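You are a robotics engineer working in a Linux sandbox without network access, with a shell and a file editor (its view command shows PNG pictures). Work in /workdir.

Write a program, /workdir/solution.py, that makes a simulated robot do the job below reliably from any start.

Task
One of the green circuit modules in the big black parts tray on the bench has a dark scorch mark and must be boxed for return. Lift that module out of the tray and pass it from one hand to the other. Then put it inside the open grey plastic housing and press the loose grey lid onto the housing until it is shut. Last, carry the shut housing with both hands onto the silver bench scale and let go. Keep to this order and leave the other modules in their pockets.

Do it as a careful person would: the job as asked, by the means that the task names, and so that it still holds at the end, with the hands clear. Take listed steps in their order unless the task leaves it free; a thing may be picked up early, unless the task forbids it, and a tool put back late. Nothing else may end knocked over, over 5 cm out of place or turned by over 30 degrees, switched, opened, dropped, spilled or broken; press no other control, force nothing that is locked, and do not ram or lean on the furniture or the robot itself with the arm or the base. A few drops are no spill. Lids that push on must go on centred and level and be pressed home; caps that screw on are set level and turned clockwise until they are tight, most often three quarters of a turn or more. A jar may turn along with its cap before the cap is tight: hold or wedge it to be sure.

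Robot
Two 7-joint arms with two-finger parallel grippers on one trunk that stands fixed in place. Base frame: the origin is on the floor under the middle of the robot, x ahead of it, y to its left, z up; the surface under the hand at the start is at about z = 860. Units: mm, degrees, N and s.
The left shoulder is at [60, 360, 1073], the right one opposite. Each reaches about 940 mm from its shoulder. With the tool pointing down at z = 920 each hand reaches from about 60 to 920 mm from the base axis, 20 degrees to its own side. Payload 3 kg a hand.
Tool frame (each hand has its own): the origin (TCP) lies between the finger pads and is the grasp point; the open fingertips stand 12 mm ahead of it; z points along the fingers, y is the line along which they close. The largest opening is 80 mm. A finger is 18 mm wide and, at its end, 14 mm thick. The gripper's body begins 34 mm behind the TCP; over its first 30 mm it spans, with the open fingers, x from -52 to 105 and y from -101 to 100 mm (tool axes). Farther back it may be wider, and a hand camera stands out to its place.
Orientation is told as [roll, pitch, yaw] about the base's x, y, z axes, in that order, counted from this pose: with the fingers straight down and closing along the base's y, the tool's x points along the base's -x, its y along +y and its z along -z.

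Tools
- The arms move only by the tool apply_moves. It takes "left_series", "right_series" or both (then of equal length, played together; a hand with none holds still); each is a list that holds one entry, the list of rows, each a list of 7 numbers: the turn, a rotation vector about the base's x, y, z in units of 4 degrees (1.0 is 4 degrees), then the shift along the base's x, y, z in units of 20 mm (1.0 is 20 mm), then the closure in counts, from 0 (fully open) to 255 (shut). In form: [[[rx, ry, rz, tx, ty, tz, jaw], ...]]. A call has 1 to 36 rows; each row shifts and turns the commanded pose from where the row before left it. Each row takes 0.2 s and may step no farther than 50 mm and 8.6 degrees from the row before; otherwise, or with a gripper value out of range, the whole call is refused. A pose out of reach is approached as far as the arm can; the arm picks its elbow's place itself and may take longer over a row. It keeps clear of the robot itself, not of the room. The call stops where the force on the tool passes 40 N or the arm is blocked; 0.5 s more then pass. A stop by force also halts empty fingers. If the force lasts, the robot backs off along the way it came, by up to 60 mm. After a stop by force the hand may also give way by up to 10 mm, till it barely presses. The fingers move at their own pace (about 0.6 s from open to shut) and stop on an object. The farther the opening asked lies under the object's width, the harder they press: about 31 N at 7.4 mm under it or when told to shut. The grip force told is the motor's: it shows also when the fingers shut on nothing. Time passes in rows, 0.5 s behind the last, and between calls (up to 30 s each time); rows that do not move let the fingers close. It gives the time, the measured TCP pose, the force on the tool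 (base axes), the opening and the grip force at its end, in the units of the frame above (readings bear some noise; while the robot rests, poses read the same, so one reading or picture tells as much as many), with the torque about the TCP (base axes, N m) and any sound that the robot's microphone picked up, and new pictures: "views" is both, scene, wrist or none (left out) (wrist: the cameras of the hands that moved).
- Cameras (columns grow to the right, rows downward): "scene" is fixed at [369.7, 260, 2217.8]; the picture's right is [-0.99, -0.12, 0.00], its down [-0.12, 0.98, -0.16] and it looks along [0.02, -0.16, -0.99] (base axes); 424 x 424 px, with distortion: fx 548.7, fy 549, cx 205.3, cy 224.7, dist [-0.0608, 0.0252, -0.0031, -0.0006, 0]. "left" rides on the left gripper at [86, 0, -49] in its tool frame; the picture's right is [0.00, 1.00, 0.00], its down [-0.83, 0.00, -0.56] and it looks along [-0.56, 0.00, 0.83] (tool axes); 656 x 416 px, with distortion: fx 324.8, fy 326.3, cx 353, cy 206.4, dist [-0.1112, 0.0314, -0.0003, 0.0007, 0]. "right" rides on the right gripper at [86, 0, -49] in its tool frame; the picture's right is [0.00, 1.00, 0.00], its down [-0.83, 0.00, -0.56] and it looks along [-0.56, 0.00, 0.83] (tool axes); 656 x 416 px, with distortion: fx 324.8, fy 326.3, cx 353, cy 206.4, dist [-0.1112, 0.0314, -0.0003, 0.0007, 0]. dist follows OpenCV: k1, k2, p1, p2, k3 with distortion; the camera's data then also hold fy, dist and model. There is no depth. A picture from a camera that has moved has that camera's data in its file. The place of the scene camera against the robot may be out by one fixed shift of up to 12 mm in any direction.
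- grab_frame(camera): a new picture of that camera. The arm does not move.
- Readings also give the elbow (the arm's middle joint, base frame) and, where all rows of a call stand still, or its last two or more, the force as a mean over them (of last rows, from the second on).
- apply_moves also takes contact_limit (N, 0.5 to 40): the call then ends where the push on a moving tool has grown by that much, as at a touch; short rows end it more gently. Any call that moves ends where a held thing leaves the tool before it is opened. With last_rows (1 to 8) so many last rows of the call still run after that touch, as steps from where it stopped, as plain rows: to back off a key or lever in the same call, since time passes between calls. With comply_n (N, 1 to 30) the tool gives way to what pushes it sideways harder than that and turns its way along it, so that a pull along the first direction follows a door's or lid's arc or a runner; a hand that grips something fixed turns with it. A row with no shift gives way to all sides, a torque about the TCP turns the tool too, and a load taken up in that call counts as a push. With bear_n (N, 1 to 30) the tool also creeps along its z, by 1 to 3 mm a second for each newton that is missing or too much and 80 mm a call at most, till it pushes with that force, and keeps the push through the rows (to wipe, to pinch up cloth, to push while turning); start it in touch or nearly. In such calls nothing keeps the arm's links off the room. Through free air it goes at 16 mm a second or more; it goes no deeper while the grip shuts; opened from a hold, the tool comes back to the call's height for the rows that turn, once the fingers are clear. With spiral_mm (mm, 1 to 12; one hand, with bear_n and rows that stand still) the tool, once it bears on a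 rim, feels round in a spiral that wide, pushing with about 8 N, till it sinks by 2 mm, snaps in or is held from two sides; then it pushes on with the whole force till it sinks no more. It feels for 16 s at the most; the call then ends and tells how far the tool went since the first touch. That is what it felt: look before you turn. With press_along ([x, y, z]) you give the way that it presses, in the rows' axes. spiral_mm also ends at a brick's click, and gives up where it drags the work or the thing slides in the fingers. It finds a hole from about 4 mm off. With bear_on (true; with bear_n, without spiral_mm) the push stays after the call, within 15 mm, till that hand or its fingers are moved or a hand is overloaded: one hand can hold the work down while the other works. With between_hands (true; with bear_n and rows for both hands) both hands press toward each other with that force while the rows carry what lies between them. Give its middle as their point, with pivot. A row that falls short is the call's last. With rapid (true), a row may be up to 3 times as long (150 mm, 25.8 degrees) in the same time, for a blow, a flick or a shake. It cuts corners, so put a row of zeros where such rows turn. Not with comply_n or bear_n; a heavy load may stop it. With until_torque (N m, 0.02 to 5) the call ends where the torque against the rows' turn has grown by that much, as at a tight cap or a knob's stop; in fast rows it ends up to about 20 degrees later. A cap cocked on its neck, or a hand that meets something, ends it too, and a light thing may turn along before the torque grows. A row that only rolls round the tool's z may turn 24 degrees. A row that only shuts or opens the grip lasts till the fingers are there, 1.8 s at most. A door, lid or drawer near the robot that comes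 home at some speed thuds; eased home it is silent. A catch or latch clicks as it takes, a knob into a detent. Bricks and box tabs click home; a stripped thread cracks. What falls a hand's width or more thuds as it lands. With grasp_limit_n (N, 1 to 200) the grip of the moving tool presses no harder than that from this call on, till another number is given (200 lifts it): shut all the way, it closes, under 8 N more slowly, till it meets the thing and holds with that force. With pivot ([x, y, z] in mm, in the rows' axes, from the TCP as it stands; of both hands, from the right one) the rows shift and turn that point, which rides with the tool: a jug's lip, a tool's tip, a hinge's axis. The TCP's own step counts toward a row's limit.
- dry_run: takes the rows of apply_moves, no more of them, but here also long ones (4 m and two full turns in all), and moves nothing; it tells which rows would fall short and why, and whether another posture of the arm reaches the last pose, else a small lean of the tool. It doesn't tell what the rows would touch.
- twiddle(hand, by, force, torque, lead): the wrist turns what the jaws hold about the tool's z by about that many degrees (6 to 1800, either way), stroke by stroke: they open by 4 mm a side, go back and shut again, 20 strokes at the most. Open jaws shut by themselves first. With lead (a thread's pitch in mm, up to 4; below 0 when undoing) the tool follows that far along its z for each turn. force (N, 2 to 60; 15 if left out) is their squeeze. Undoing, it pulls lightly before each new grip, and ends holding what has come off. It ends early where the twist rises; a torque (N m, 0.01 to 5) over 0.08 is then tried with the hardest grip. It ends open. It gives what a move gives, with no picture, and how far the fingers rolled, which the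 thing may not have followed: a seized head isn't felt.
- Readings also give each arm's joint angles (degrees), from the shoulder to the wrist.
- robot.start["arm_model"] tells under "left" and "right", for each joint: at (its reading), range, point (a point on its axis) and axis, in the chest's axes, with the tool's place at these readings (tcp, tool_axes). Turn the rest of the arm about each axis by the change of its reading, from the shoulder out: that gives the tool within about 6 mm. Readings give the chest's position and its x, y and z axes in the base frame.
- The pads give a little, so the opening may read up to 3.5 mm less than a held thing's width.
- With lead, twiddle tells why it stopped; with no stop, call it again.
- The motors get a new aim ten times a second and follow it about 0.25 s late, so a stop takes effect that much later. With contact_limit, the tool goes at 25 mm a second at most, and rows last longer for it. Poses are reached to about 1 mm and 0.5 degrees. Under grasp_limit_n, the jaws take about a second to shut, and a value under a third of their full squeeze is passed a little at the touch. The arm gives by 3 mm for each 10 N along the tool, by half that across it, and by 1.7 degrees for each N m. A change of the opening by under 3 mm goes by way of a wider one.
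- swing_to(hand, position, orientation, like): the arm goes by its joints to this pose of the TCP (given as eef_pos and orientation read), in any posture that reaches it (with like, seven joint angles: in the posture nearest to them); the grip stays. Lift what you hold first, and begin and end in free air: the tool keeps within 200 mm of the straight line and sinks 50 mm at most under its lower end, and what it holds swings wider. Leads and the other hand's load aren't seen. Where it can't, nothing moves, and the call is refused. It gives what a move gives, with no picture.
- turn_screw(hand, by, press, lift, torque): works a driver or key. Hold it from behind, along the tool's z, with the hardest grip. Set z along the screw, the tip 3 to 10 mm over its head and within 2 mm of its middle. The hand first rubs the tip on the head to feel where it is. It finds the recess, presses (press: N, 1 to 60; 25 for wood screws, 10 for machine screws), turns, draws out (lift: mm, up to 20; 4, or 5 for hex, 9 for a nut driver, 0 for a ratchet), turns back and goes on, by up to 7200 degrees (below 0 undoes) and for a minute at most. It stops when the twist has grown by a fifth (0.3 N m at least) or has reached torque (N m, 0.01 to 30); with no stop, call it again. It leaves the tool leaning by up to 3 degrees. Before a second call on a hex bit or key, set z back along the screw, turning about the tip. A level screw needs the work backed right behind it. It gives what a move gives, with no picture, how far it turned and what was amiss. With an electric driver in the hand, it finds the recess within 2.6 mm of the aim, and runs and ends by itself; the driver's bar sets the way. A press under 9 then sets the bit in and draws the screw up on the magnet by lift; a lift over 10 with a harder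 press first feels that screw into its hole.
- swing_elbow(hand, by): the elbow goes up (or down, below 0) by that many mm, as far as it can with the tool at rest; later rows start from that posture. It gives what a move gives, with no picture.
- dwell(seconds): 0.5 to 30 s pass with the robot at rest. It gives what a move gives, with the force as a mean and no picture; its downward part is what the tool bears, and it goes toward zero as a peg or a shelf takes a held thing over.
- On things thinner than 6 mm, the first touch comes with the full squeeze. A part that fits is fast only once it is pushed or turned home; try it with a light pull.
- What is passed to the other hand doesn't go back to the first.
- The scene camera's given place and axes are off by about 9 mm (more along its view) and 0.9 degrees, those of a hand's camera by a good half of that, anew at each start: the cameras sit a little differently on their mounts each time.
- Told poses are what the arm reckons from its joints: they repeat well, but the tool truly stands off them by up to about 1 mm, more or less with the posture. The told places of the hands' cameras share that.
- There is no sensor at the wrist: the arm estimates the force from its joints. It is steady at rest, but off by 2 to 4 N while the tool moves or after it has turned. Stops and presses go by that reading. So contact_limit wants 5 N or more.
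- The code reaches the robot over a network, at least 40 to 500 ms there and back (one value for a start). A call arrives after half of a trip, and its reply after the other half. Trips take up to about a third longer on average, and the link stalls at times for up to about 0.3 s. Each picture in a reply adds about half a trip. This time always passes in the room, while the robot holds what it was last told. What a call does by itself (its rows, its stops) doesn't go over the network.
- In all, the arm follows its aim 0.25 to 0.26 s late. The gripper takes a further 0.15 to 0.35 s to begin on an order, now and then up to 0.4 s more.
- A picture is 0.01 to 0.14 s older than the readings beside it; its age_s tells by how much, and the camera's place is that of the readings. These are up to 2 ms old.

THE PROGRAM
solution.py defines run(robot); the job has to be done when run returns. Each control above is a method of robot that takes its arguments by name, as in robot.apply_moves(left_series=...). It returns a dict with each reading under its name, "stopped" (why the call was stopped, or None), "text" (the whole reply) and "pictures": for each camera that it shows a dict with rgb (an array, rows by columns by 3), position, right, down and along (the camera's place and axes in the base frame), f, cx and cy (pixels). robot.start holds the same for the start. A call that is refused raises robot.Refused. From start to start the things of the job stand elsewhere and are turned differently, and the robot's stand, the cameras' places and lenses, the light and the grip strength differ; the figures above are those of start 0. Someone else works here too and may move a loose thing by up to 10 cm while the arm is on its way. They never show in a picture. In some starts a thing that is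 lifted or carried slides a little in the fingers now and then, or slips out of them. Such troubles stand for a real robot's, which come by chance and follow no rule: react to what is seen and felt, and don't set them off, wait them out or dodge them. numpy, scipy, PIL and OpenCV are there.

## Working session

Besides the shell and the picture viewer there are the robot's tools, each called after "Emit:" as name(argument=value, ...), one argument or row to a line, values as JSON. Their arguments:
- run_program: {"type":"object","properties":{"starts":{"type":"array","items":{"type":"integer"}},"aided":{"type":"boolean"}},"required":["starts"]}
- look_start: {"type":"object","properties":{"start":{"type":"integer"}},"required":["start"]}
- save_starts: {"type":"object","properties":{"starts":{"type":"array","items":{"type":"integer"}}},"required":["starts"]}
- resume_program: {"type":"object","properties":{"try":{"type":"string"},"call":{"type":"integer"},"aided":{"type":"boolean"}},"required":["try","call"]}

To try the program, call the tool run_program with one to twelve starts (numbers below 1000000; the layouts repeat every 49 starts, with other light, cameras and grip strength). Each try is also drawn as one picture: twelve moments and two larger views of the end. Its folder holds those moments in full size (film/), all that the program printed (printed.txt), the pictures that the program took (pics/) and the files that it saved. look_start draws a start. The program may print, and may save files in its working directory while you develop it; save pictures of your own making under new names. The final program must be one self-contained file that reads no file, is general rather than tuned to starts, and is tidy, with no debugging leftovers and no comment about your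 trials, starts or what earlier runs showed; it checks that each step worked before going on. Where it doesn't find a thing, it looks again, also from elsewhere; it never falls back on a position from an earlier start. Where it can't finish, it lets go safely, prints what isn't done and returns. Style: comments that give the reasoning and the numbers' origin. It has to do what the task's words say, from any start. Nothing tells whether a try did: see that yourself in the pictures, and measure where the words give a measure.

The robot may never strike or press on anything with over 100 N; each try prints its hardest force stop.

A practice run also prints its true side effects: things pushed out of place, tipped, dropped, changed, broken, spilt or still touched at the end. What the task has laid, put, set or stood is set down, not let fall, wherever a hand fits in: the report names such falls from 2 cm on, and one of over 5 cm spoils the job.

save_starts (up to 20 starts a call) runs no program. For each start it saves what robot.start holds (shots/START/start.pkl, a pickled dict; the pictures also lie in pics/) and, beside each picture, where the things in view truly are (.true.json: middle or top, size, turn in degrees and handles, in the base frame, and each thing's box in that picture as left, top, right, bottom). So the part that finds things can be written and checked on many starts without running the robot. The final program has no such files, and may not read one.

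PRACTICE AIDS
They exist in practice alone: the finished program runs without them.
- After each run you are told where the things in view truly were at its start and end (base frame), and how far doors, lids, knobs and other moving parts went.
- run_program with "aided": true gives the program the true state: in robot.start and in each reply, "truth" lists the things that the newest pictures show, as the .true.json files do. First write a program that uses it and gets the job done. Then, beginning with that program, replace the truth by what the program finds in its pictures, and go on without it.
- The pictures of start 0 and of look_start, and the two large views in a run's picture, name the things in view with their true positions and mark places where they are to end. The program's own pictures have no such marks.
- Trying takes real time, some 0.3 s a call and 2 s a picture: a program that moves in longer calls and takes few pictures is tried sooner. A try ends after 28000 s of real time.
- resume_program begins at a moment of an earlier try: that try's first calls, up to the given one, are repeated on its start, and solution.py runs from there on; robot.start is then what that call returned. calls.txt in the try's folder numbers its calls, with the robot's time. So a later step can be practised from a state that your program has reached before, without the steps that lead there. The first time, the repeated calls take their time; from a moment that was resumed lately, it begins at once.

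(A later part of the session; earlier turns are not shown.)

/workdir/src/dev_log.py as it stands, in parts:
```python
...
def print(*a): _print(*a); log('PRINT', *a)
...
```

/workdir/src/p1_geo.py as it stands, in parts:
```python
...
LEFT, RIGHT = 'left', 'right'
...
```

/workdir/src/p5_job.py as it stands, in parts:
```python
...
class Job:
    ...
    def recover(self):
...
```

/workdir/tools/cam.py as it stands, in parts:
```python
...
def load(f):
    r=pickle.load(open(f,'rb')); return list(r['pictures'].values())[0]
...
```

```bash
cd /workdir; cat src/dev_log.py src/dev_truth.py tools/cam.py tools/ev.py tools/grid.py
```

```text
# ======================= development hooks =======================
import pickle, sys, time, traceback
_f = open('log.txt', 'w')
_print = print
def log(*a): _print(*a, file=_f, flush=True)
def print(*a): _print(*a); log('PRINT', *a)
TRUE = {'module': 'scorched control module', 'housing': 'module housing', 'shut housing': 'module housing', 'lid': 'housing lid', 'scale': 'bench scale'}
def _where():
    out = []; f = sys._getframe(2)
    while f:
        if f.f_code.co_filename == _where.__code__.co_filename and f.f_code.co_name not in ('run', '_run', 'play', '<listcomp>', '<genexpr>', '<dictcomp>'): out.append(f.f_code.co_name)
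        f = f.f_back
    return '.'.join(out[::-1])
class _Proxy:
    def __init__(s, robot): s.r = robot; s.start = robot.start; s.Refused = robot.Refused; s.n = 0; s.truth = None; s.last = robot.start; s.seen = {}
    def __getattr__(s, name):
        fn = getattr(s.r, name)
        def call(**k):
            s.n += 1; r = fn(**k); w = _where()
            if name == 'grab_frame':
                s.truth = r.get('truth'); p = r['pictures'][k['camera']]
                cv2.imwrite(f'c{s.n:03d}.png', p['rgb'][:, :, ::-1])
                pickle.dump({'hand': k['camera'], 'where': w, 'truth': s.truth, 'cam': {a: b for a, b in p.items() if a != 'rgb'},
                             'now': {a: b for a, b in s.last.items() if a not in ('pictures', 'truth')}}, open(f'c{s.n:03d}.pkl', 'wb'))
                t = ''
                for x in s.truth or []:
                    if x['name'] in list(TRUE.values()) + ['duct tape']:
                        v = (x['centre'], x['yaw'], x['tilt'])
                        if s.seen.get(x['name']) != v: t += f" | {x['name'].split()[-1]} {v}"
                        s.seen[x['name']] = v
                log(s.n, 'PIC', k['camera'], w, t)
            elif name == 'apply_moves':
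                s.last = r; hs = [h for h in HANDS if h + '_series' in k]
                extra = ' | '.join(l for l in r['text'].split('chest axes')[1].split('\n')[1:] if l)
                log(s.n, f"t{r['time']:.0f}", w, len(k[hs[0] + '_series'][0]), *[f"{h[0]} {np.round(r[h + '_eef_pos']).astype(int).tolist()} F{np.round(r[h + '_contact_force']).astype(int).tolist()} w{r[h + '_gripper_width']} J{np.round(r[h + '_joint angles']).astype(int).tolist()}" for h in hs], ('STOP ' + str(r['stopped'])) if r['stopped'] else '', extra[:200])
            else: log(s.n, name, w, r['text'][:200])
            return r
        return call
_run = run
def run(robot):
    try: _run(_Proxy(robot))
    except Exception: print(traceback.format_exc()[-900:])
    log('cpu', time.process_time())


_DZ = {'module': -15, 'housing': -19, 'shut housing': -19, 'lid': 5, 'scale': -9}
def _true(robot, name, near=None):
    for t in robot.truth or []:
        if t['name'] == TRUE[name]:
            P = frame(*t['centre'], t['yaw']) @ frame(z=_DZ[name])
            if 'housing' in name and near is not None and abs(wrap(yaw_of(P) - yaw_of(near))) > 90: P = P @ frame(yaw=180)
            return P
class Sight:
    def __init__(s, robot): s.robot = robot; s.h = None
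    def shot(s, hand, arms):
        s.robot.grab_frame(camera=hand); return s.robot.truth
    def _get(s, name, shots, near=None):
        for t in shots:
            s.robot.truth = t; P = _true(s.robot, name, near)
            if P is not None: return P
    def find(s, name, *shots):
        P = s._get(name, shots, s.h)
        if P is not None and 'housing' in name and s.h is None: s.h = P
        return P
    def track(s, name, guess, *shots):
        P = s._get(name, shots, guess)
        if 'housing' in name: s.h = guess
        if P is not None: log('   track', name, np.round(untwist(inv(guess) @ P), 1))
        return P
    def track_held(s, name, guess, shot):
        t = [t for t in shot if t['name'] == TRUE[name]]
        if t: log('   held', name, 'off', np.round(carry(inv(guess), np.array([t[0]['centre']]))[0] + (0, 0, _DZ[name]), 1), 'yaw', round(wrap(t[0]['yaw'] - yaw_of(guess)), 1), 'tilt', t[0]['tilt'], round(tilt_of(guess), 1))
        return guess
    def calibrate(s, guess, *shots): return s._get('housing', shots[::-1], guess)
    def furniture(s, *shots):
        m = s._get('module', shots)[:3, 3]; l = s._get('lid', shots)[:3, 3]
        return {'tray': Box(frame(m[0] - 94 + 300, m[1] + 160 - 400, 860), 285, 385, 15, 965), 'tester': Box(frame(l[0] + 157 + 150, l[1] + 560 + 130, 860), 150, 130, 0, 933)}, l[0] - 150
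import numpy as np, cv2, pickle
def proj(p,X):
    X=np.asarray(X,float); d=X-p['position']
    z=d@p['along']; x=d@p['right']/z; y=d@p['down']/z
    k1,k2,p1,p2,k3=p['dist']; r2=x*x+y*y; s=1+k1*r2+k2*r2*r2+k3*r2**3
    xd=x*s+2*p1*x*y+p2*(r2+2*x*x); yd=y*s+p1*(r2+2*y*y)+2*p2*x*y
    return np.stack([p['f']*xd+p['cx'],p['fy']*yd+p['cy']],-1)
def ray(p,uv):
    K=np.array([[p['f'],0,p['cx']],[0,p['fy'],p['cy']],[0,0,1]])
    n=cv2.undistortPoints(np.array(uv,float).reshape(-1,1,2),K,np.array(p['dist'],float)).reshape(-1,2)
    return n[:,:1]*p['right']+n[:,1:]*p['down']+p['along']
def hit(p,uv,z):
    r=ray(p,uv); return p['position']+r*((z-p['position'][2])/r[:,2:])
def tri(ps,uvs):
    A=np.zeros((3,3));b=np.zeros(3)
    for p,uv in zip(ps,uvs):
        r=ray(p,uv)[0]; r/=np.linalg.norm(r); M=np.eye(3)-np.outer(r,r); A+=M; b+=M@p['position']
    return np.linalg.solve(A,b)
def rect(p,c,yaw,half,res,grid=10):
    a=np.radians(yaw); ex=np.array([np.cos(a),np.sin(a),0]); ey=np.array([-np.sin(a),np.cos(a),0])
    u=np.arange(-half[0],half[0],res); v=np.arange(half[1],-half[1],-res)
    X=np.array(c)+u[None,:,None]*ex+v[:,None,None]*ey
    m=proj(p,X).astype(np.float32)
    im=cv2.remap(p['rgb'][:,:,::-1],m[...,0],m[...,1],cv2.INTER_CUBIC).copy()
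    if grid:
        o=im.copy()
        for g in range(-(half[0]//grid)*grid,half[0],grid):
            i=int((g+half[0])/res); cv2.line(o,(i,0),(i,len(v)),(0,0,255) if g==0 else (0,255,255),1); cv2.putText(im,str(g),(i,10),0,0.35,(0,255,255))
        for g in range(-(half[1]//grid)*grid,half[1],grid):
            i=int((half[1]-g)/res); cv2.line(o,(0,i),(len(u),i),(0,0,255) if g==0 else (0,255,255),1); cv2.putText(im,str(g),(0,i),0,0.35,(0,255,255))
        im=cv2.addWeighted(im,.75,o,.25,0)
    return im
def load(f):
    r=pickle.load(open(f,'rb')); return list(r['pictures'].values())[0]
def rect3(p,c,ex,ey,half,res,grid=10):
    ex=np.array(ex,float); ey=np.array(ey,float)
    u=np.arange(-half[0],half[0],res); v=np.arange(half[1],-half[1],-res)
    X=np.array(c)+u[None,:,None]*ex+v[:,None,None]*ey
    m=proj(p,X).astype(np.float32)
    im=cv2.remap(p['rgb'][:,:,::-1],m[...,0],m[...,1],cv2.INTER_CUBIC).copy()
    o=im.copy()
    for g in range(-(half[0]//grid)*grid,half[0],grid):
        i=int((g+half[0])/res); cv2.line(o,(i,0),(i,len(v)),(0,0,255) if g==0 else (0,255,255),1); cv2.putText(im,str(g),(i,10),0,0.35,(0,0,255))
    for g in range(-(half[1]//grid)*grid,half[1],grid):
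        i=int((half[1]-g)/res); cv2.line(o,(0,i),(len(u),i),(0,0,255) if g==0 else (0,255,255),1); cv2.putText(im,str(g),(0,i),0,0.35,(0,0,255))
    return cv2.addWeighted(im,.75,o,.25,0)
import sys,re
# events of a run: pictures with changes, measurements, stops, prints
for d in sys.argv[1:]:
    print('==',d)
    for l in open(f'/workdir/runs/{d}/log.txt'):
        l=l.rstrip()
        if 'PIC' in l and '|' not in l: continue
        if l.startswith('   track') and max(abs(float(x)) for x in re.findall(r'-?\d+\.?\d*',l))<2.5: continue
        if 'PIC' in l or l.startswith('  ') or 'PRINT' in l or 'STOP' in l or 'heard' in l:
            l=re.sub(r' J\[.*?\]','',l).replace('.0','').replace('the force on the tool changed by as much as was asked; the commanded pose now lies on the row\'s line, as far along as the tool got','touch').replace('box_module.','').replace('.shot','').replace('locate.look_at','loc')
            l=re.sub(r'STOP (.{45}).*?(heard.*)?$',r'STOP \1 \2',l)
            print(l[:200])
import sys,cv2,numpy as np
out=sys.argv[1]; n=int(sys.argv[2]); sc=float(sys.argv[3])
ims=[cv2.imread(f) for f in sys.argv[4:]]
h=max(i.shape[0] for i in ims); w=max(i.shape[1] for i in ims)
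o=[]
for f,i in zip(sys.argv[4:],ims):
    c=np.zeros((h,w,3),np.uint8); c[:i.shape[0],:i.shape[1]]=i
    c=cv2.resize(c,None,fx=sc,fy=sc,interpolation=cv2.INTER_CUBIC if sc>1 else cv2.INTER_AREA)
    cv2.putText(c,'/'.join(f.split('/')[-3:])[-40:],(5,15),0,0.5,(0,0,255),1); o.append(c)
while len(o)%n: o.append(np.zeros_like(o[0]))
cv2.imwrite(out,np.vstack([np.hstack(o[i:i+n]) for i in range(0,len(o),n)]))
```

```bash
cd /workdir; grep -n "shut_lid" runs/012_start47/log.txt | sed 's/ J\[[^]]*\]//; s/the force on the tool changed by as much as was asked; the commanded pose now lies on the row.s line, as far along as the tool got/touch/' | cut -c1-220; grep -n "track\|held" runs/012_start47/log.txt | grep -v PIC | cut -c1-150; echo; grep -n "shut_lid" runs/012_start46/log.txt | sed 's/ J\[[^]]*\]//; s/the force on the tool changed by as much as was asked; the commanded pose now lies on the row.s line, as far along as the tool got/touch/' | cut -c1-220
```

```text
79:72 t142 shut_lid.locate.look_at.travel.fly.move 8 r [462, -180, 1038] F[1, 0, 0] w80.1  
80:73 PIC right shut_lid.locate.look_at.shot 
81:74 t145 shut_lid.grasp.jaws 6 r [463, -180, 1038] F[0, 0, 1] w56.0  
82:75 t152 shut_lid.grasp.travel.fly.move 32 r [440, -214, 995] F[-2, -1, 3] w56.0  
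83:76 PIC right shut_lid.grasp.track.shot 
85:77 t153 shut_lid.grasp.move 3 r [442, -213, 953] F[-2, -1, 1] w56.0  
86:78 t155 shut_lid.grasp.feel 6 r [442, -213, 924] F[0, 1, 2] w56.0  
87:79 t157 shut_lid.grasp.jaws 6 r [442, -213, 924] F[0, 2, 2] w43.1  
88:80 t159 shut_lid.move 4 r [441, -214, 944] F[-1, 1, -3] w43.1  
89:81 t165 shut_lid.travel.fly.move 26 r [322, 189, 993] F[2, 2, -1] w42.8  
90:82 PIC right shut_lid.track.shot  | lid ([369.0, 212.0, 981.0], 154.0, 3)
92:83 PIC right shut_lid.in_hand.shot 
94:84 t167 shut_lid.move 8 r [301, 135, 938] F[1, 0, 0] w42.8  
95:85 t169 shut_lid.feel 5 r [300, 137, 921] F[1, 2, 2] w42.8  
96:86 t171 shut_lid.move 6 r [292, 132, 920] F[4, 3, 1] w42.8  
97:87 t174 shut_lid.move 12 r [287, 132, 914] F[2, 0, 12] w42.8  
98:88 t175 shut_lid.feel 9 r [287, 132, 914] F[0, 2, 2] w42.8 STOP stopped in row 4 (right hand): touch stopped in row 4 (right hand): the force on the tool changed by as much as was asked; the commanded pose now lies on
99:89 t177 shut_lid.let_go.jaws 6 r [287, 131, 913] F[1, 1, 0] w55.7  
100:90 t179 shut_lid.let_go.move 3 r [287, 130, 939] F[-1, 1, -3] w55.7  
101:91 t181 shut_lid.jaws 6 r [287, 130, 939] F[-2, 2, -3] w0.0  
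102:92 t183 shut_lid.move 4 r [338, 158, 928] F[-2, 1, -1] w0.0  
103:93 t184 shut_lid.feel 8 r [338, 160, 923] F[2, 1, 2] w0.0 STOP stopped in row 6 (right hand): touch stopped in row 6 (right hand): the force on the tool changed by as much as was asked; the commanded pose now lies on
104:94 t186 shut_lid.move 3 r [337, 157, 952] F[1, 2, -3] w0.0  
28:   track housing [ 0. -0.  0.  0.  0.  0.]
48:   track module [0. 0. 0. 0. 0. 0.]
55:   held module off [-0.4 -0.1  0.2] yaw -0.3 tilt 0 0.1
60:   track module [-0.5 -0.1  0.2  0.1  0.1 -0.3]
68:   track housing [0. 0. 0. 0. 0. 0.]
70:   held module off [1.4 0.4 0.8] yaw 0.4 tilt 15 15.3
84:   track lid [0. 0. 0. 0. 0. 0.]
91:   track housing [0. 0. 0. 0. 0. 0.]
93:   held lid off [0.7 0.5 0.1] yaw -0.4 tilt 3 0.4
119:   track shut housing [ 0. -0.  0.  0.  0. -0.]
127:   track scale [0. 0. 0. 0. 0. 0.]

74:68 t154 shut_lid.locate.look_at.travel.fly.move 7 r [511, -180, 1039] F[-4, -2, 4] w80.1  
75:69 PIC right shut_lid.locate.look_at.shot 
76:70 t157 shut_lid.grasp.jaws 6 r [512, -180, 1038] F[-3, -2, 4] w55.9  
77:71 t164 shut_lid.grasp.travel.fly.move 32 r [490, -214, 995] F[0, 0, 0] w55.9  
78:72 PIC right shut_lid.grasp.track.shot 
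80:73 t167 shut_lid.grasp.move 3 r [492, -213, 952] F[1, -1, 0] w55.9  
81:74 t169 shut_lid.grasp.feel 6 r [492, -214, 925] F[0, 2, 2] w55.9  
82:75 t171 shut_lid.grasp.jaws 6 r [492, -214, 925] F[0, 1, 2] w43.2  
83:76 t173 shut_lid.move 4 r [492, -214, 945] F[-1, 4, 0] w43.2  
84:77 t178 shut_lid.travel.fly.move 19 r [411, 78, 993] F[1, 0, 1] w43.2  
85:78 PIC right shut_lid.track.shot  | lid ([358.0, 80.0, 981.0], -54.0, 0)
87:79 PIC right shut_lid.in_hand.shot 
89:80 t182 shut_lid.move 8 r [454, 116, 938] F[0, 1, 0] w43.2  
90:81 t183 shut_lid.feel 5 r [454, 115, 920] F[0, 1, 1] w43.2  
91:82 t186 shut_lid.move 6 r [463, 114, 920] F[1, 0, 0] w43.2  
92:83 t189 shut_lid.move 12 r [469, 113, 911] F[0, 1, 0] w43.2  
93:84 t191 shut_lid.feel 6 r [468, 114, 909] F[0, 0, 5] w43.2  
94:85 t194 shut_lid.let_go.jaws 6 r [468, 114, 909] F[0, -1, 0] w56.2  heard: snap
95:86 t196 shut_lid.let_go.move 3 r [468, 113, 931] F[-1, -3, 0] w56.2  
96:87 t198 shut_lid.jaws 6 r [468, 113, 931] F[0, -3, 0] w0.0  
97:88 t200 shut_lid.move 4 r [410, 112, 928] F[-2, -2, 0] w0.0  
98:89 t202 shut_lid.feel 8 r [410, 114, 917] F[0, -2, 2] w0.0 STOP stopped in row 8 (right hand): touch stopped in row 8 (right hand): the force on the tool changed by as much as was asked; the commanded pose now lies on
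99:90 t204 shut_lid.move 3 r [410, 112, 952] F[2, 0, -1] w0.0  
```

```bash
cd /workdir; grep -n "pass_over" runs/012_start40/log.txt | sed 's/the force on the tool changed by as much as was asked; the commanded pose now lies on the row.s line, as far along as the tool got/touch/' | cut -c1-260 | head -14; ls runs/012_start40 | head -100 | tr '\n' ' '
```

```text
35:34 t70 box_module.pass_over.travel.fly.move 21 l [523, 272, 976] F[0, 0, -3] w15.8 J[-11, -6, 18, 141, 23, 45, -99]  
36:35 PIC left box_module.pass_over.in_hand.shot  | module ([480.0, 241.0, 960.0], -90.0, 0)
38:36 t72 box_module.pass_over.jaws 6 r [420, -500, 1112] F[2, 0, 2] w80.1 J[4, -33, -22, 142, -12, 69, -10]  
39:37 t76 box_module.pass_over.fly.move 15 r [463, 99, 1012] F[-1, 0, -3] w80.1 J[47, 9, 0, 120, 18, 40, -56]  
40:38 t78 box_module.pass_over.move 5 r [463, 158, 974] F[-2, -1, -2] w80.1 J[52, 19, -2, 112, 18, 37, -53]  
41:39 PIC right box_module.pass_over.track.shot 
43:40 t81 box_module.pass_over.feel 12 r [461, 201, 960] F[-1, 2, -1] w80.1 J[54, 25, -1, 105, 17, 38, -49]  
51:47 t97 box_module.pass_over.travel.park.fly.move 9 r [420, -499, 1112] F[3, 1, 1] w80.1 J[23, -39, -38, 141, -24, 73, 0]  
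52:48 t101 box_module.pass_over.travel.fly.move 17 l [524, 272, 976] F[1, 1, -2] w15.8 J[-12, -6, 19, 141, 23, 45, -99]  
53:49 PIC left box_module.pass_over.in_hand.shot  | module ([480.0, 243.0, 954.0], -90.0, 8)
55:50 t104 box_module.pass_over.jaws 6 r [421, -499, 1112] F[3, 1, 2] w80.1 J[23, -39, -37, 141, -24, 73, 0]  
56:51 t108 box_module.pass_over.fly.move 15 r [462, 99, 1012] F[0, -2, -2] w80.1 J[77, 11, -31, 119, 25, 42, -61]  
57:52 t109 box_module.pass_over.move 5 r [464, 159, 973] F[0, 1, -2] w80.1 J[75, 22, -26, 111, 31, 40, -61]  
58:53 PIC right box_module.pass_over.track.shot  | module ([480.0, 243.0, 953.0], -90.0, 8)
c003.pkl c003.png c004.pkl c004.png c007.pkl c007.png c009.pkl c009.png c011.pkl c011.png c013.pkl c013.png c016.pkl c016.png c018.pkl c018.png c020.pkl c020.png c022.pkl c022.png c024.pkl c024.png c026.pkl c026.png c029.pkl c029.png c035.pkl c035.png c039.pkl c039.png c046.pkl c046.png c049.pkl c049.png c053.pkl c053.png c060.pkl c060.png c063.pkl c063.png c067.pkl c067.png c074.pkl c074.png calls.txt film film.png log.txt pics printed.txt solution.py 
```

```bash
cd /workdir; for s in 40 21 4 5 20 36 47 1 24 28 46; do echo == $s; grep -n "pass_over.feel\|pass_over.track.shot\|pass_over.in_hand" runs/012_start$s/log.txt | sed 's/the force on the tool changed by as much as was asked; the commanded pose now lies on the row.s line, as far along as the tool got/touch/; s/box_module.pass_over.//' | cut -c1-200 | head -6; done; sed -n 36,44p runs/012_start40/calls.txt | cut -c1-300
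```

```text
== 40
36:35 PIC left in_hand.shot  | module ([480.0, 241.0, 960.0], -90.0, 0)
41:39 PIC right track.shot 
43:40 t81 feel 12 r [461, 201, 960] F[-1, 2, -1] w80.1 J[54, 25, -1, 105, 17, 38, -49]  
53:49 PIC left in_hand.shot  | module ([480.0, 243.0, 954.0], -90.0, 8)
58:53 PIC right track.shot  | module ([480.0, 243.0, 953.0], -90.0, 8)
60:54 t113 feel 13 r [462, 203, 954] F[-2, -1, 1] w80.1 J[74, 28, -23, 103, 33, 40, -59]  
== 21
66:62 PIC left in_hand.shot  | module ([379.0, 239.0, 960.0], -90.0, 1)
71:66 PIC right track.shot  | module ([378.0, 240.0, 960.0], -90.0, 1)
73:67 t131 feel 12 r [360, 202, 960] F[1, 0, 2] w79.9 J[56, 17, 6, 118, 13, 30, -40]  
83:76 PIC left in_hand.shot  | module ([380.0, 243.0, 953.0], -90.0, 11)
88:80 PIC right track.shot 
90:81 t160 feel 13 r [362, 205, 953] F[0, -1, 0] w79.9 J[77, 19, -16, 117, 26, 32, -48]  
== 4
49:47 PIC left in_hand.shot  | module ([429.0, -81.0, 960.0], -90.0, 1)
54:51 PIC right track.shot 
56:52 t112 feel 12 r [410, -112, 961] F[1, -1, -1] w80.0 J[49, -14, -17, 154, 21, 31, -75]  
== 5
67:63 PIC left in_hand.shot  | module ([550.0, -60.0, 960.0], -90.0, 0)
72:67 PIC right track.shot  | module ([550.0, -60.0, 959.0], -90.0, 0)
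74:68 t131 feel 12 r [532, -91, 959] F[0, 1, 1] w79.9 J[33, 5, -6, 132, 26, 38, -83]  
== 20
49:47 PIC left in_hand.shot  | module ([409.0, -1.0, 959.0], -89.0, 0)
54:51 PIC right track.shot  | module ([409.0, -1.0, 959.0], -90.0, 0)
56:52 t104 feel 12 r [391, -33, 960] F[0, 0, -1] w79.9 J[51, -8, -8, 150, 25, 28, -68]  
== 36
69:65 PIC left in_hand.shot  | module ([379.0, 0.0, 960.0], -90.0, 0)
74:69 PIC right track.shot 
76:70 t130 feel 12 r [360, -31, 961] F[0, -1, -1] w79.9 J[61, -12, -15, 154, 20, 27, -61]  
== 47
54:51 PIC left in_hand.shot  | module ([470.0, 40.0, 960.0], -90.0, 0)
59:55 PIC right track.shot 
61:56 t111 feel 12 r [452, 9, 961] F[1, -1, 0] w80.1 J[40, 3, 1, 135, 24, 32, -68]  
== 1
36:35 PIC left in_hand.shot  | module ([550.0, 59.0, 960.0], -89.0, 0)
41:39 PIC right track.shot  | module ([549.0, 60.0, 960.0], -90.0, 0)
43:40 t75 feel 12 r [530, 29, 960] F[1, 2, 0] w80.0 J[38, 14, 0, 120, 23, 37, -69]  
== 24
49:47 PIC left in_hand.shot  | module ([330.0, 240.0, 960.0], -90.0, 1)
54:51 PIC right track.shot  | module ([329.0, 240.0, 960.0], -90.0, 1)
56:52 t105 feel 12 r [310, 208, 961] F[1, -2, 0] w80.0 J[50, 15, 16, 122, 7, 28, -31]  
== 28
36:35 PIC left in_hand.shot  | module ([379.0, 181.0, 960.0], -90.0, 0)
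41:39 PIC right track.shot 
43:40 t88 feel 12 r [361, 149, 960] F[0, 0, 0] w79.9 J[47, 10, 12, 128, 15, 28, -44]  
== 46
49:47 PIC left in_hand.shot  | module ([379.0, -40.0, 959.0], -90.0, 2)
54:51 PIC right track.shot  | module ([379.0, -40.0, 958.0], -90.0, 2)
56:52 t118 feel 12 r [361, -71, 958] F[2, 2, 0] w80.1 J[55, -16, -13, 158, 20, 28, -66]  
36 72.0 s apply_moves
37 76.0 s apply_moves
38 77.7 s apply_moves
39 78.0 s grab_frame
40 81.1 s apply_moves
41 82.8 s apply_moves
42 84.4 s apply_moves
43 86.4 s apply_moves
44 89.9 s apply_moves
```

```bash
cd /workdir
grep PIC runs/012_start47/log.txt | cut -c1-70; python3 tools/grid.py view/a.png 3 0.75 runs/012_start47/c0{03,04,07,09,11,13,16,18,20,22,24}.png runs/012_start47/c028.png 2>&1 | tail -1
```

```text
3 PIC left get_bearings.survey.shot  | module ([664.0, 170.0, 924.0], 
4 PIC right get_bearings.survey.shot 
7 PIC right get_bearings.look_at.shot 
9 PIC right get_bearings.look_at.shot 
11 PIC right get_bearings.look_at.shot 
13 PIC right get_bearings.look_at.shot 
16 PIC left get_bearings.look_at.shot 
18 PIC left get_bearings.look_at.shot 
20 PIC left get_bearings.look_at.shot 
22 PIC left get_bearings.look_at.shot 
24 PIC left box_module.locate.look_at.shot 
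27 PIC left box_module.make_room.grasp.track.shot 
34 PIC left recover.survey.shot  | housing ([343.0, 157.0, 879.0], 154
35 PIC right recover.survey.shot 
38 PIC left box_module.locate.look_at.shot 
40 PIC left box_module.locate.look_at.shot 
42 PIC left box_module.locate.look_at.shot 
45 PIC left box_module.grasp.track.shot 
51 PIC left box_module.pass_over.in_hand.shot  | module ([470.0, 40.0,
55 PIC right box_module.pass_over.track.shot 
62 PIC right box_module.put_module_in.track.shot  | module ([344.0, 15
63 PIC right box_module.put_module_in.in_hand.shot  | module ([343.0, 
69 PIC right box_module.locate.look_at.shot  | module ([342.0, 158.0, 
71 PIC right box_module.locate.look_at.shot 
73 PIC right shut_lid.locate.look_at.shot 
76 PIC right shut_lid.grasp.track.shot 
82 PIC right shut_lid.track.shot  | lid ([369.0, 212.0, 981.0], 154.0,
83 PIC right shut_lid.in_hand.shot 
98 PIC left weigh.locate.look_at.shot  | module ([336.0, 155.0, 879.0]
102 PIC right weigh.locate.look_at.shot 
106 PIC left weigh.track.shot 
107 PIC right weigh.track.shot 
113 PIC left weigh.track.shot  | module ([374.0, 490.0, 919.0], 171.0,
114 PIC right weigh.track.shot 
121 PIC left weigh.locate.look_at.shot  | module ([371.0, 487.0, 897.0
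AttributeError: 'NoneType' object has no attribute 'shape'
```

```bash
cd /workdir; python3 tools/grid.py view/a.png 3 0.8 runs/012_start47/c0{03,04,07,09,11,13,24,27,42,45,51,55}.png;  python3 tools/grid.py view/b.png 3 0.8 runs/012_start47/c{062,069,073,076,082,098,102,106,107,113,114,121}.png
```

```text
(no output)
```

View /workdir/view/a.png

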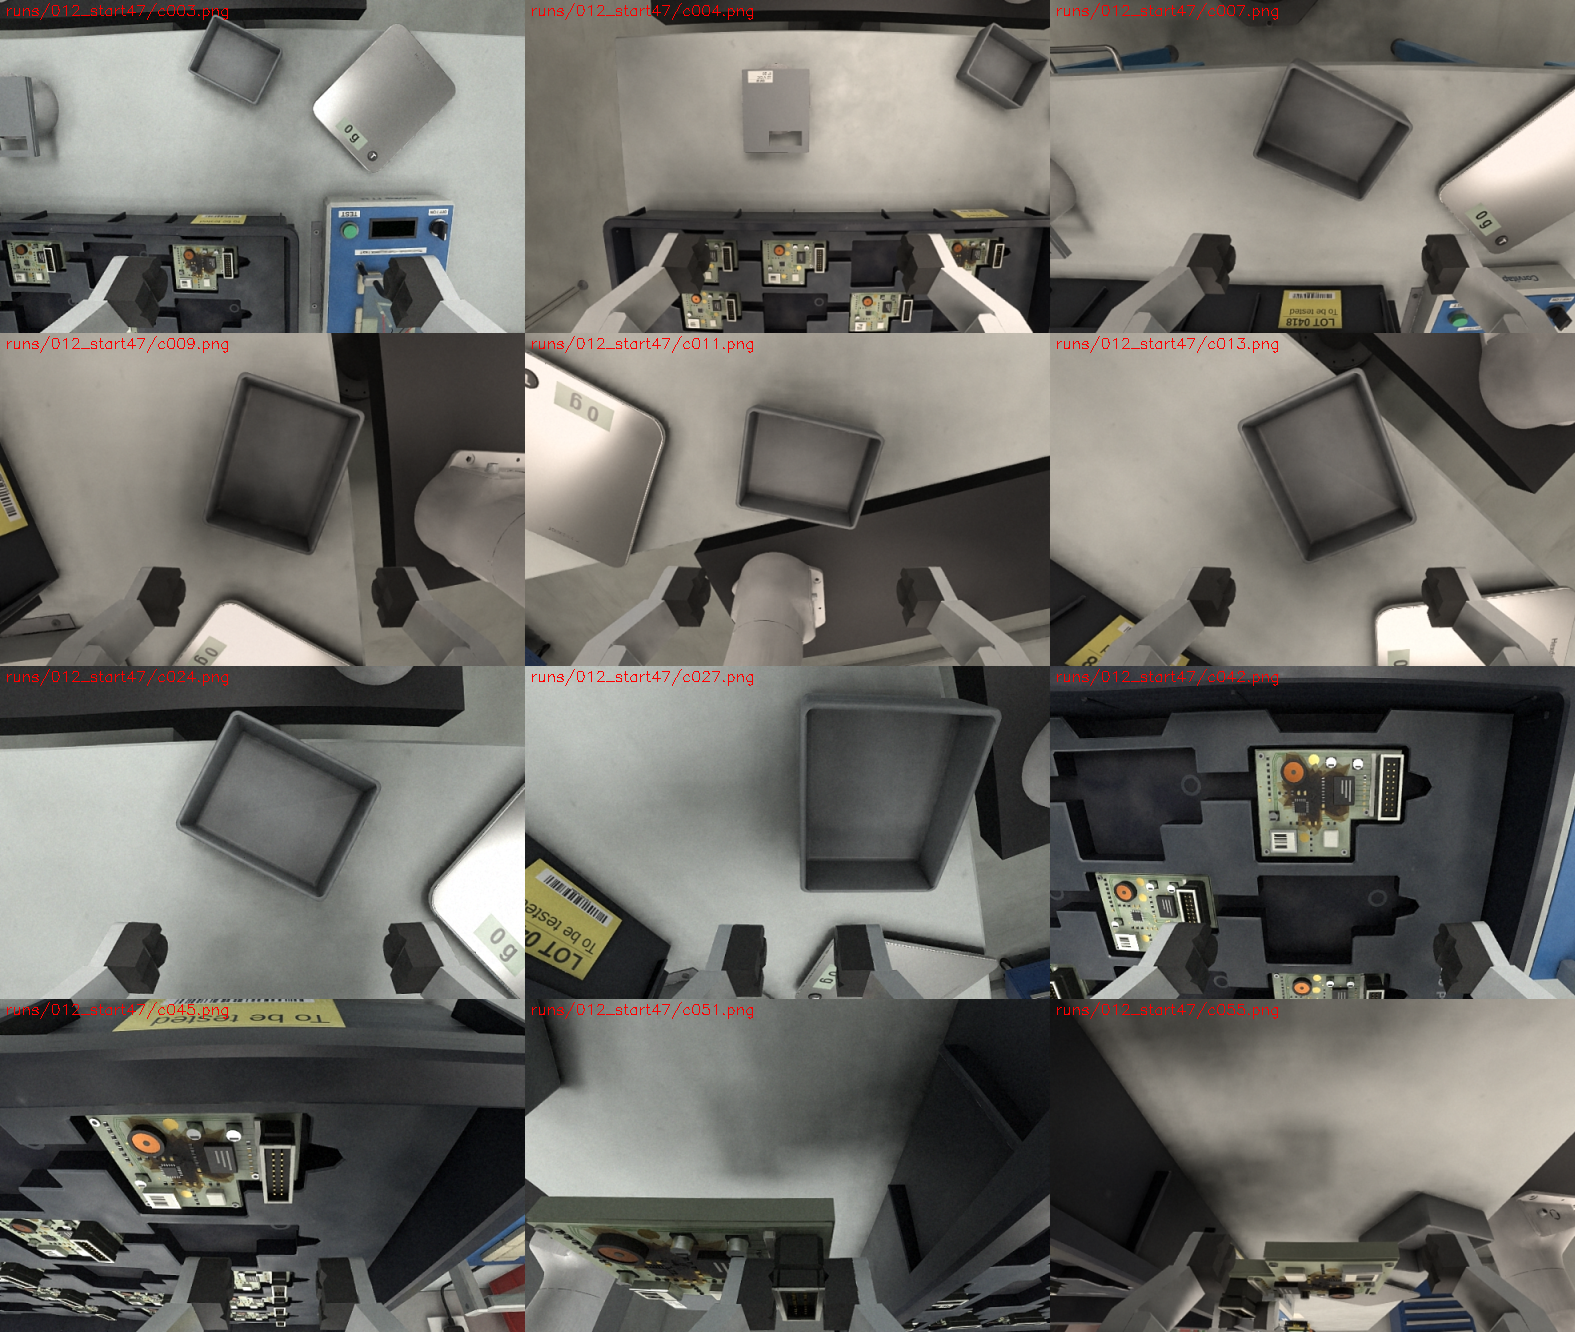

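View /workdir/view/b.png

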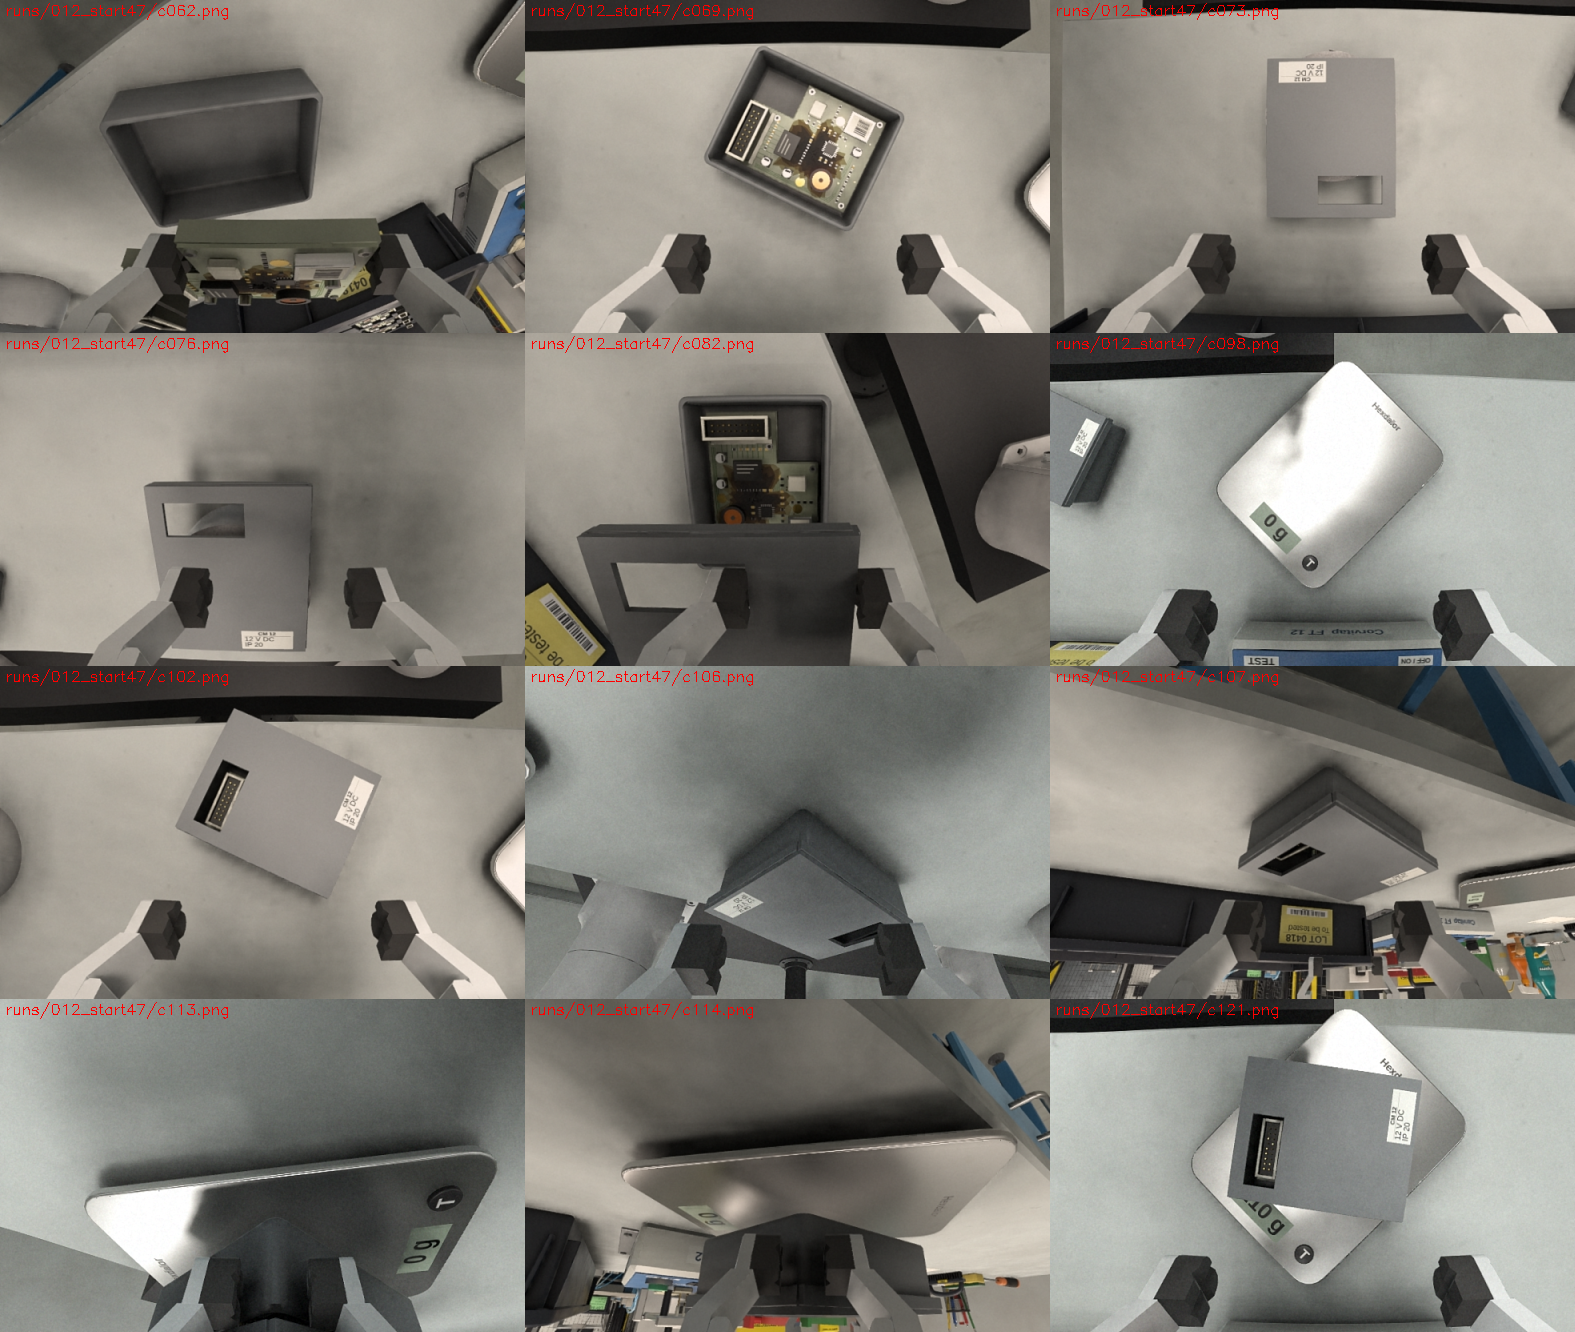

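```bash
cd /workdir; cat src/p3_sight.py; python3 - <<'E'
import pickle
r=pickle.load(open('runs/012_start47/c024.pkl','rb'))
print(r['cam']); print(r['now'].keys())
for t in r['truth']: print(t)
r=pickle.load(open('runs/012_start47/c003.pkl','rb'))
for t in r['truth']: print({k:v for k,v in t.items() if k in('name','centre','size','yaw','tilt','top')})
E
```

```text
class Sight:
    def __init__(self, robot):
        self.robot = robot
{'position': array([ 333.2,  229.6, 1098.7]), 'right': array([ 0.0049,  1.    , -0.0053]), 'down': array([ 1.    , -0.0049,  0.006 ]), 'along': array([ 0.0059, -0.0054, -1.    ]), 'f': 324.8, 'cx': 353.0, 'cy': 206.4, 'fy': 326.3, 'dist': array([-0.1112,  0.0314, -0.0003,  0.0007,  0.    ]), 'model': 'radial', 'age_s': 0.023}
dict_keys(['stopped', 'text', 'time', 'left_eef_pos', 'left_orientation', 'left_contact_force', 'left_ft_torque', 'left_gripper_width', 'left_grip_force', 'left_joint angles', 'left_elbow', 'right_eef_pos', 'right_orientation', 'right_contact_force', 'right_ft_torque', 'right_gripper_width', 'right_grip_force', 'right_joint angles', 'right_elbow', "left joints allow a turn about the tool's z of", 'chest position', 'chest axes'])
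{'name': 'scorched control module', 'centre': [664.0, 170.0, 924.0], 'size': [86.0, 112.0, 30.0], 'yaw': 0.0, 'tilt': 0, 'foot_top_z': [909.0, 939.0]}
{'name': 'module housing', 'centre': [314.0, 228.0, 879.0], 'size': [102.0, 128.0, 38.0], 'yaw': 153.0, 'tilt': 0, 'foot_top_z': [860.0, 898.0]}
{'name': 'bench scale', 'centre': [375.0, 487.0, 869.0], 'size': [170.0, 220.0, 18.0], 'yaw': 45.0, 'tilt': 0, 'foot_top_z': [860.0, 878.0]}
{'name': 'yellow lot label', 'centre': [582.0, 195.0, 906.0], 'size': [90.0, 60.0, 0.0], 'yaw': -90.0, 'tilt': 90, 'foot_top_z': [876.0, 936.0]}
{'name': 'bench scale tare button', 'centre': [475.0, 465.0, 879.0], 'handles': [[475.0, 465.0, 881.0]], 'moves': 'slides', 'axis': [0.0, 0.0, -1.0], 'now': -0.0, 'shut_open': [0.0, 2.0]}
{'name': 'green test button', 'centre': [595.0, 417.0, 921.0], 'handles': [[595.0, 417.0, 927.0]], 'moves': 'slides', 'axis': [0.0, 0.0, -1.0], 'now': -0.0, 'shut_open': [0.0, 4.0]}
{'name': 'control module', 'centre': [664.0, -310.0, 924.0], 'size': [86.0, 112.0, 30.0], 'yaw': 0.0, 'tilt': 0, 'foot_top_z': [909.0, 939.0]}
{'name': 'housing lid', 'centre': [400.0, -180.0, 913.0], 'size': [110.0, 136.0, 10.0], 'yaw': -90.0, 'tilt': 0, 'foot_top_z': [908.0, 918.0]}
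{'name': 'duct tape', 'centre': [380.0, -180.0, 884.0], 'size': [115.0, 115.0, 48.0], 'yaw': -90.0, 'tilt': 0, 'foot_top_z': [860.0, 908.0]}
{'name': 'tester power switch', 'centre': [595.0, 575.0, 927.0], 'handles': [[595.0, 575.0, 933.0]], 'moves': 'turns', 'axis': [0.0, 0.0, -1.0], 'pivot': [595.0, 575.0, 915.0], 'now': 0.0, 'shut_open': [0.0, 90.0]}
{'name': 'control module', 'centre': [766.0, -310.0, 924.0], 'size': [86.0, 112.0, 30.0], 'yaw': 0.0, 'tilt': 0, 'foot_top_z': [909.0, 939.0]}
{'name': 'scorched control module', 'centre': [664.0, 170.0, 924.0], 'size': [86.0, 112.0, 30.0], 'yaw': 0.0, 'tilt': 0}
{'name': 'module housing', 'centre': [314.0, 228.0, 879.0], 'size': [102.0, 128.0, 38.0], 'yaw': 153.0, 'tilt': 0}
{'name': 'bench scale', 'centre': [375.0, 487.0, 869.0], 'size': [170.0, 220.0, 18.0], 'yaw': 45.0, 'tilt': 0}
{'name': 'housing lid', 'centre': [400.0, -180.0, 913.0], 'size': [110.0, 136.0, 10.0], 'yaw': -90.0, 'tilt': 0}
{'name': 'green test button', 'centre': [595.0, 417.0, 921.0]}
{'name': 'yellow lot label', 'centre': [582.0, 195.0, 906.0], 'size': [90.0, 60.0, 0.0], 'yaw': -90.0, 'tilt': 90}
{'name': 'control module', 'centre': [664.0, -151.0, 924.0], 'size': [86.0, 112.0, 30.0], 'yaw': 0.0, 'tilt': 0}
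{'name': 'duct tape', 'centre': [380.0, -180.0, 884.0], 'size': [115.0, 115.0, 48.0], 'yaw': -90.0, 'tilt': 0}
{'name': 'bench scale tare button', 'centre': [475.0, 465.0, 879.0]}
{'name': 'control module', 'centre': [664.0, -310.0, 924.0], 'size': [86.0, 112.0, 30.0], 'yaw': 0.0, 'tilt': 0}
{'name': 'tester lid', 'centre': [746.0, 495.0, 963.0]}
{'name': 'tester power switch', 'centre': [595.0, 575.0, 927.0]}
```

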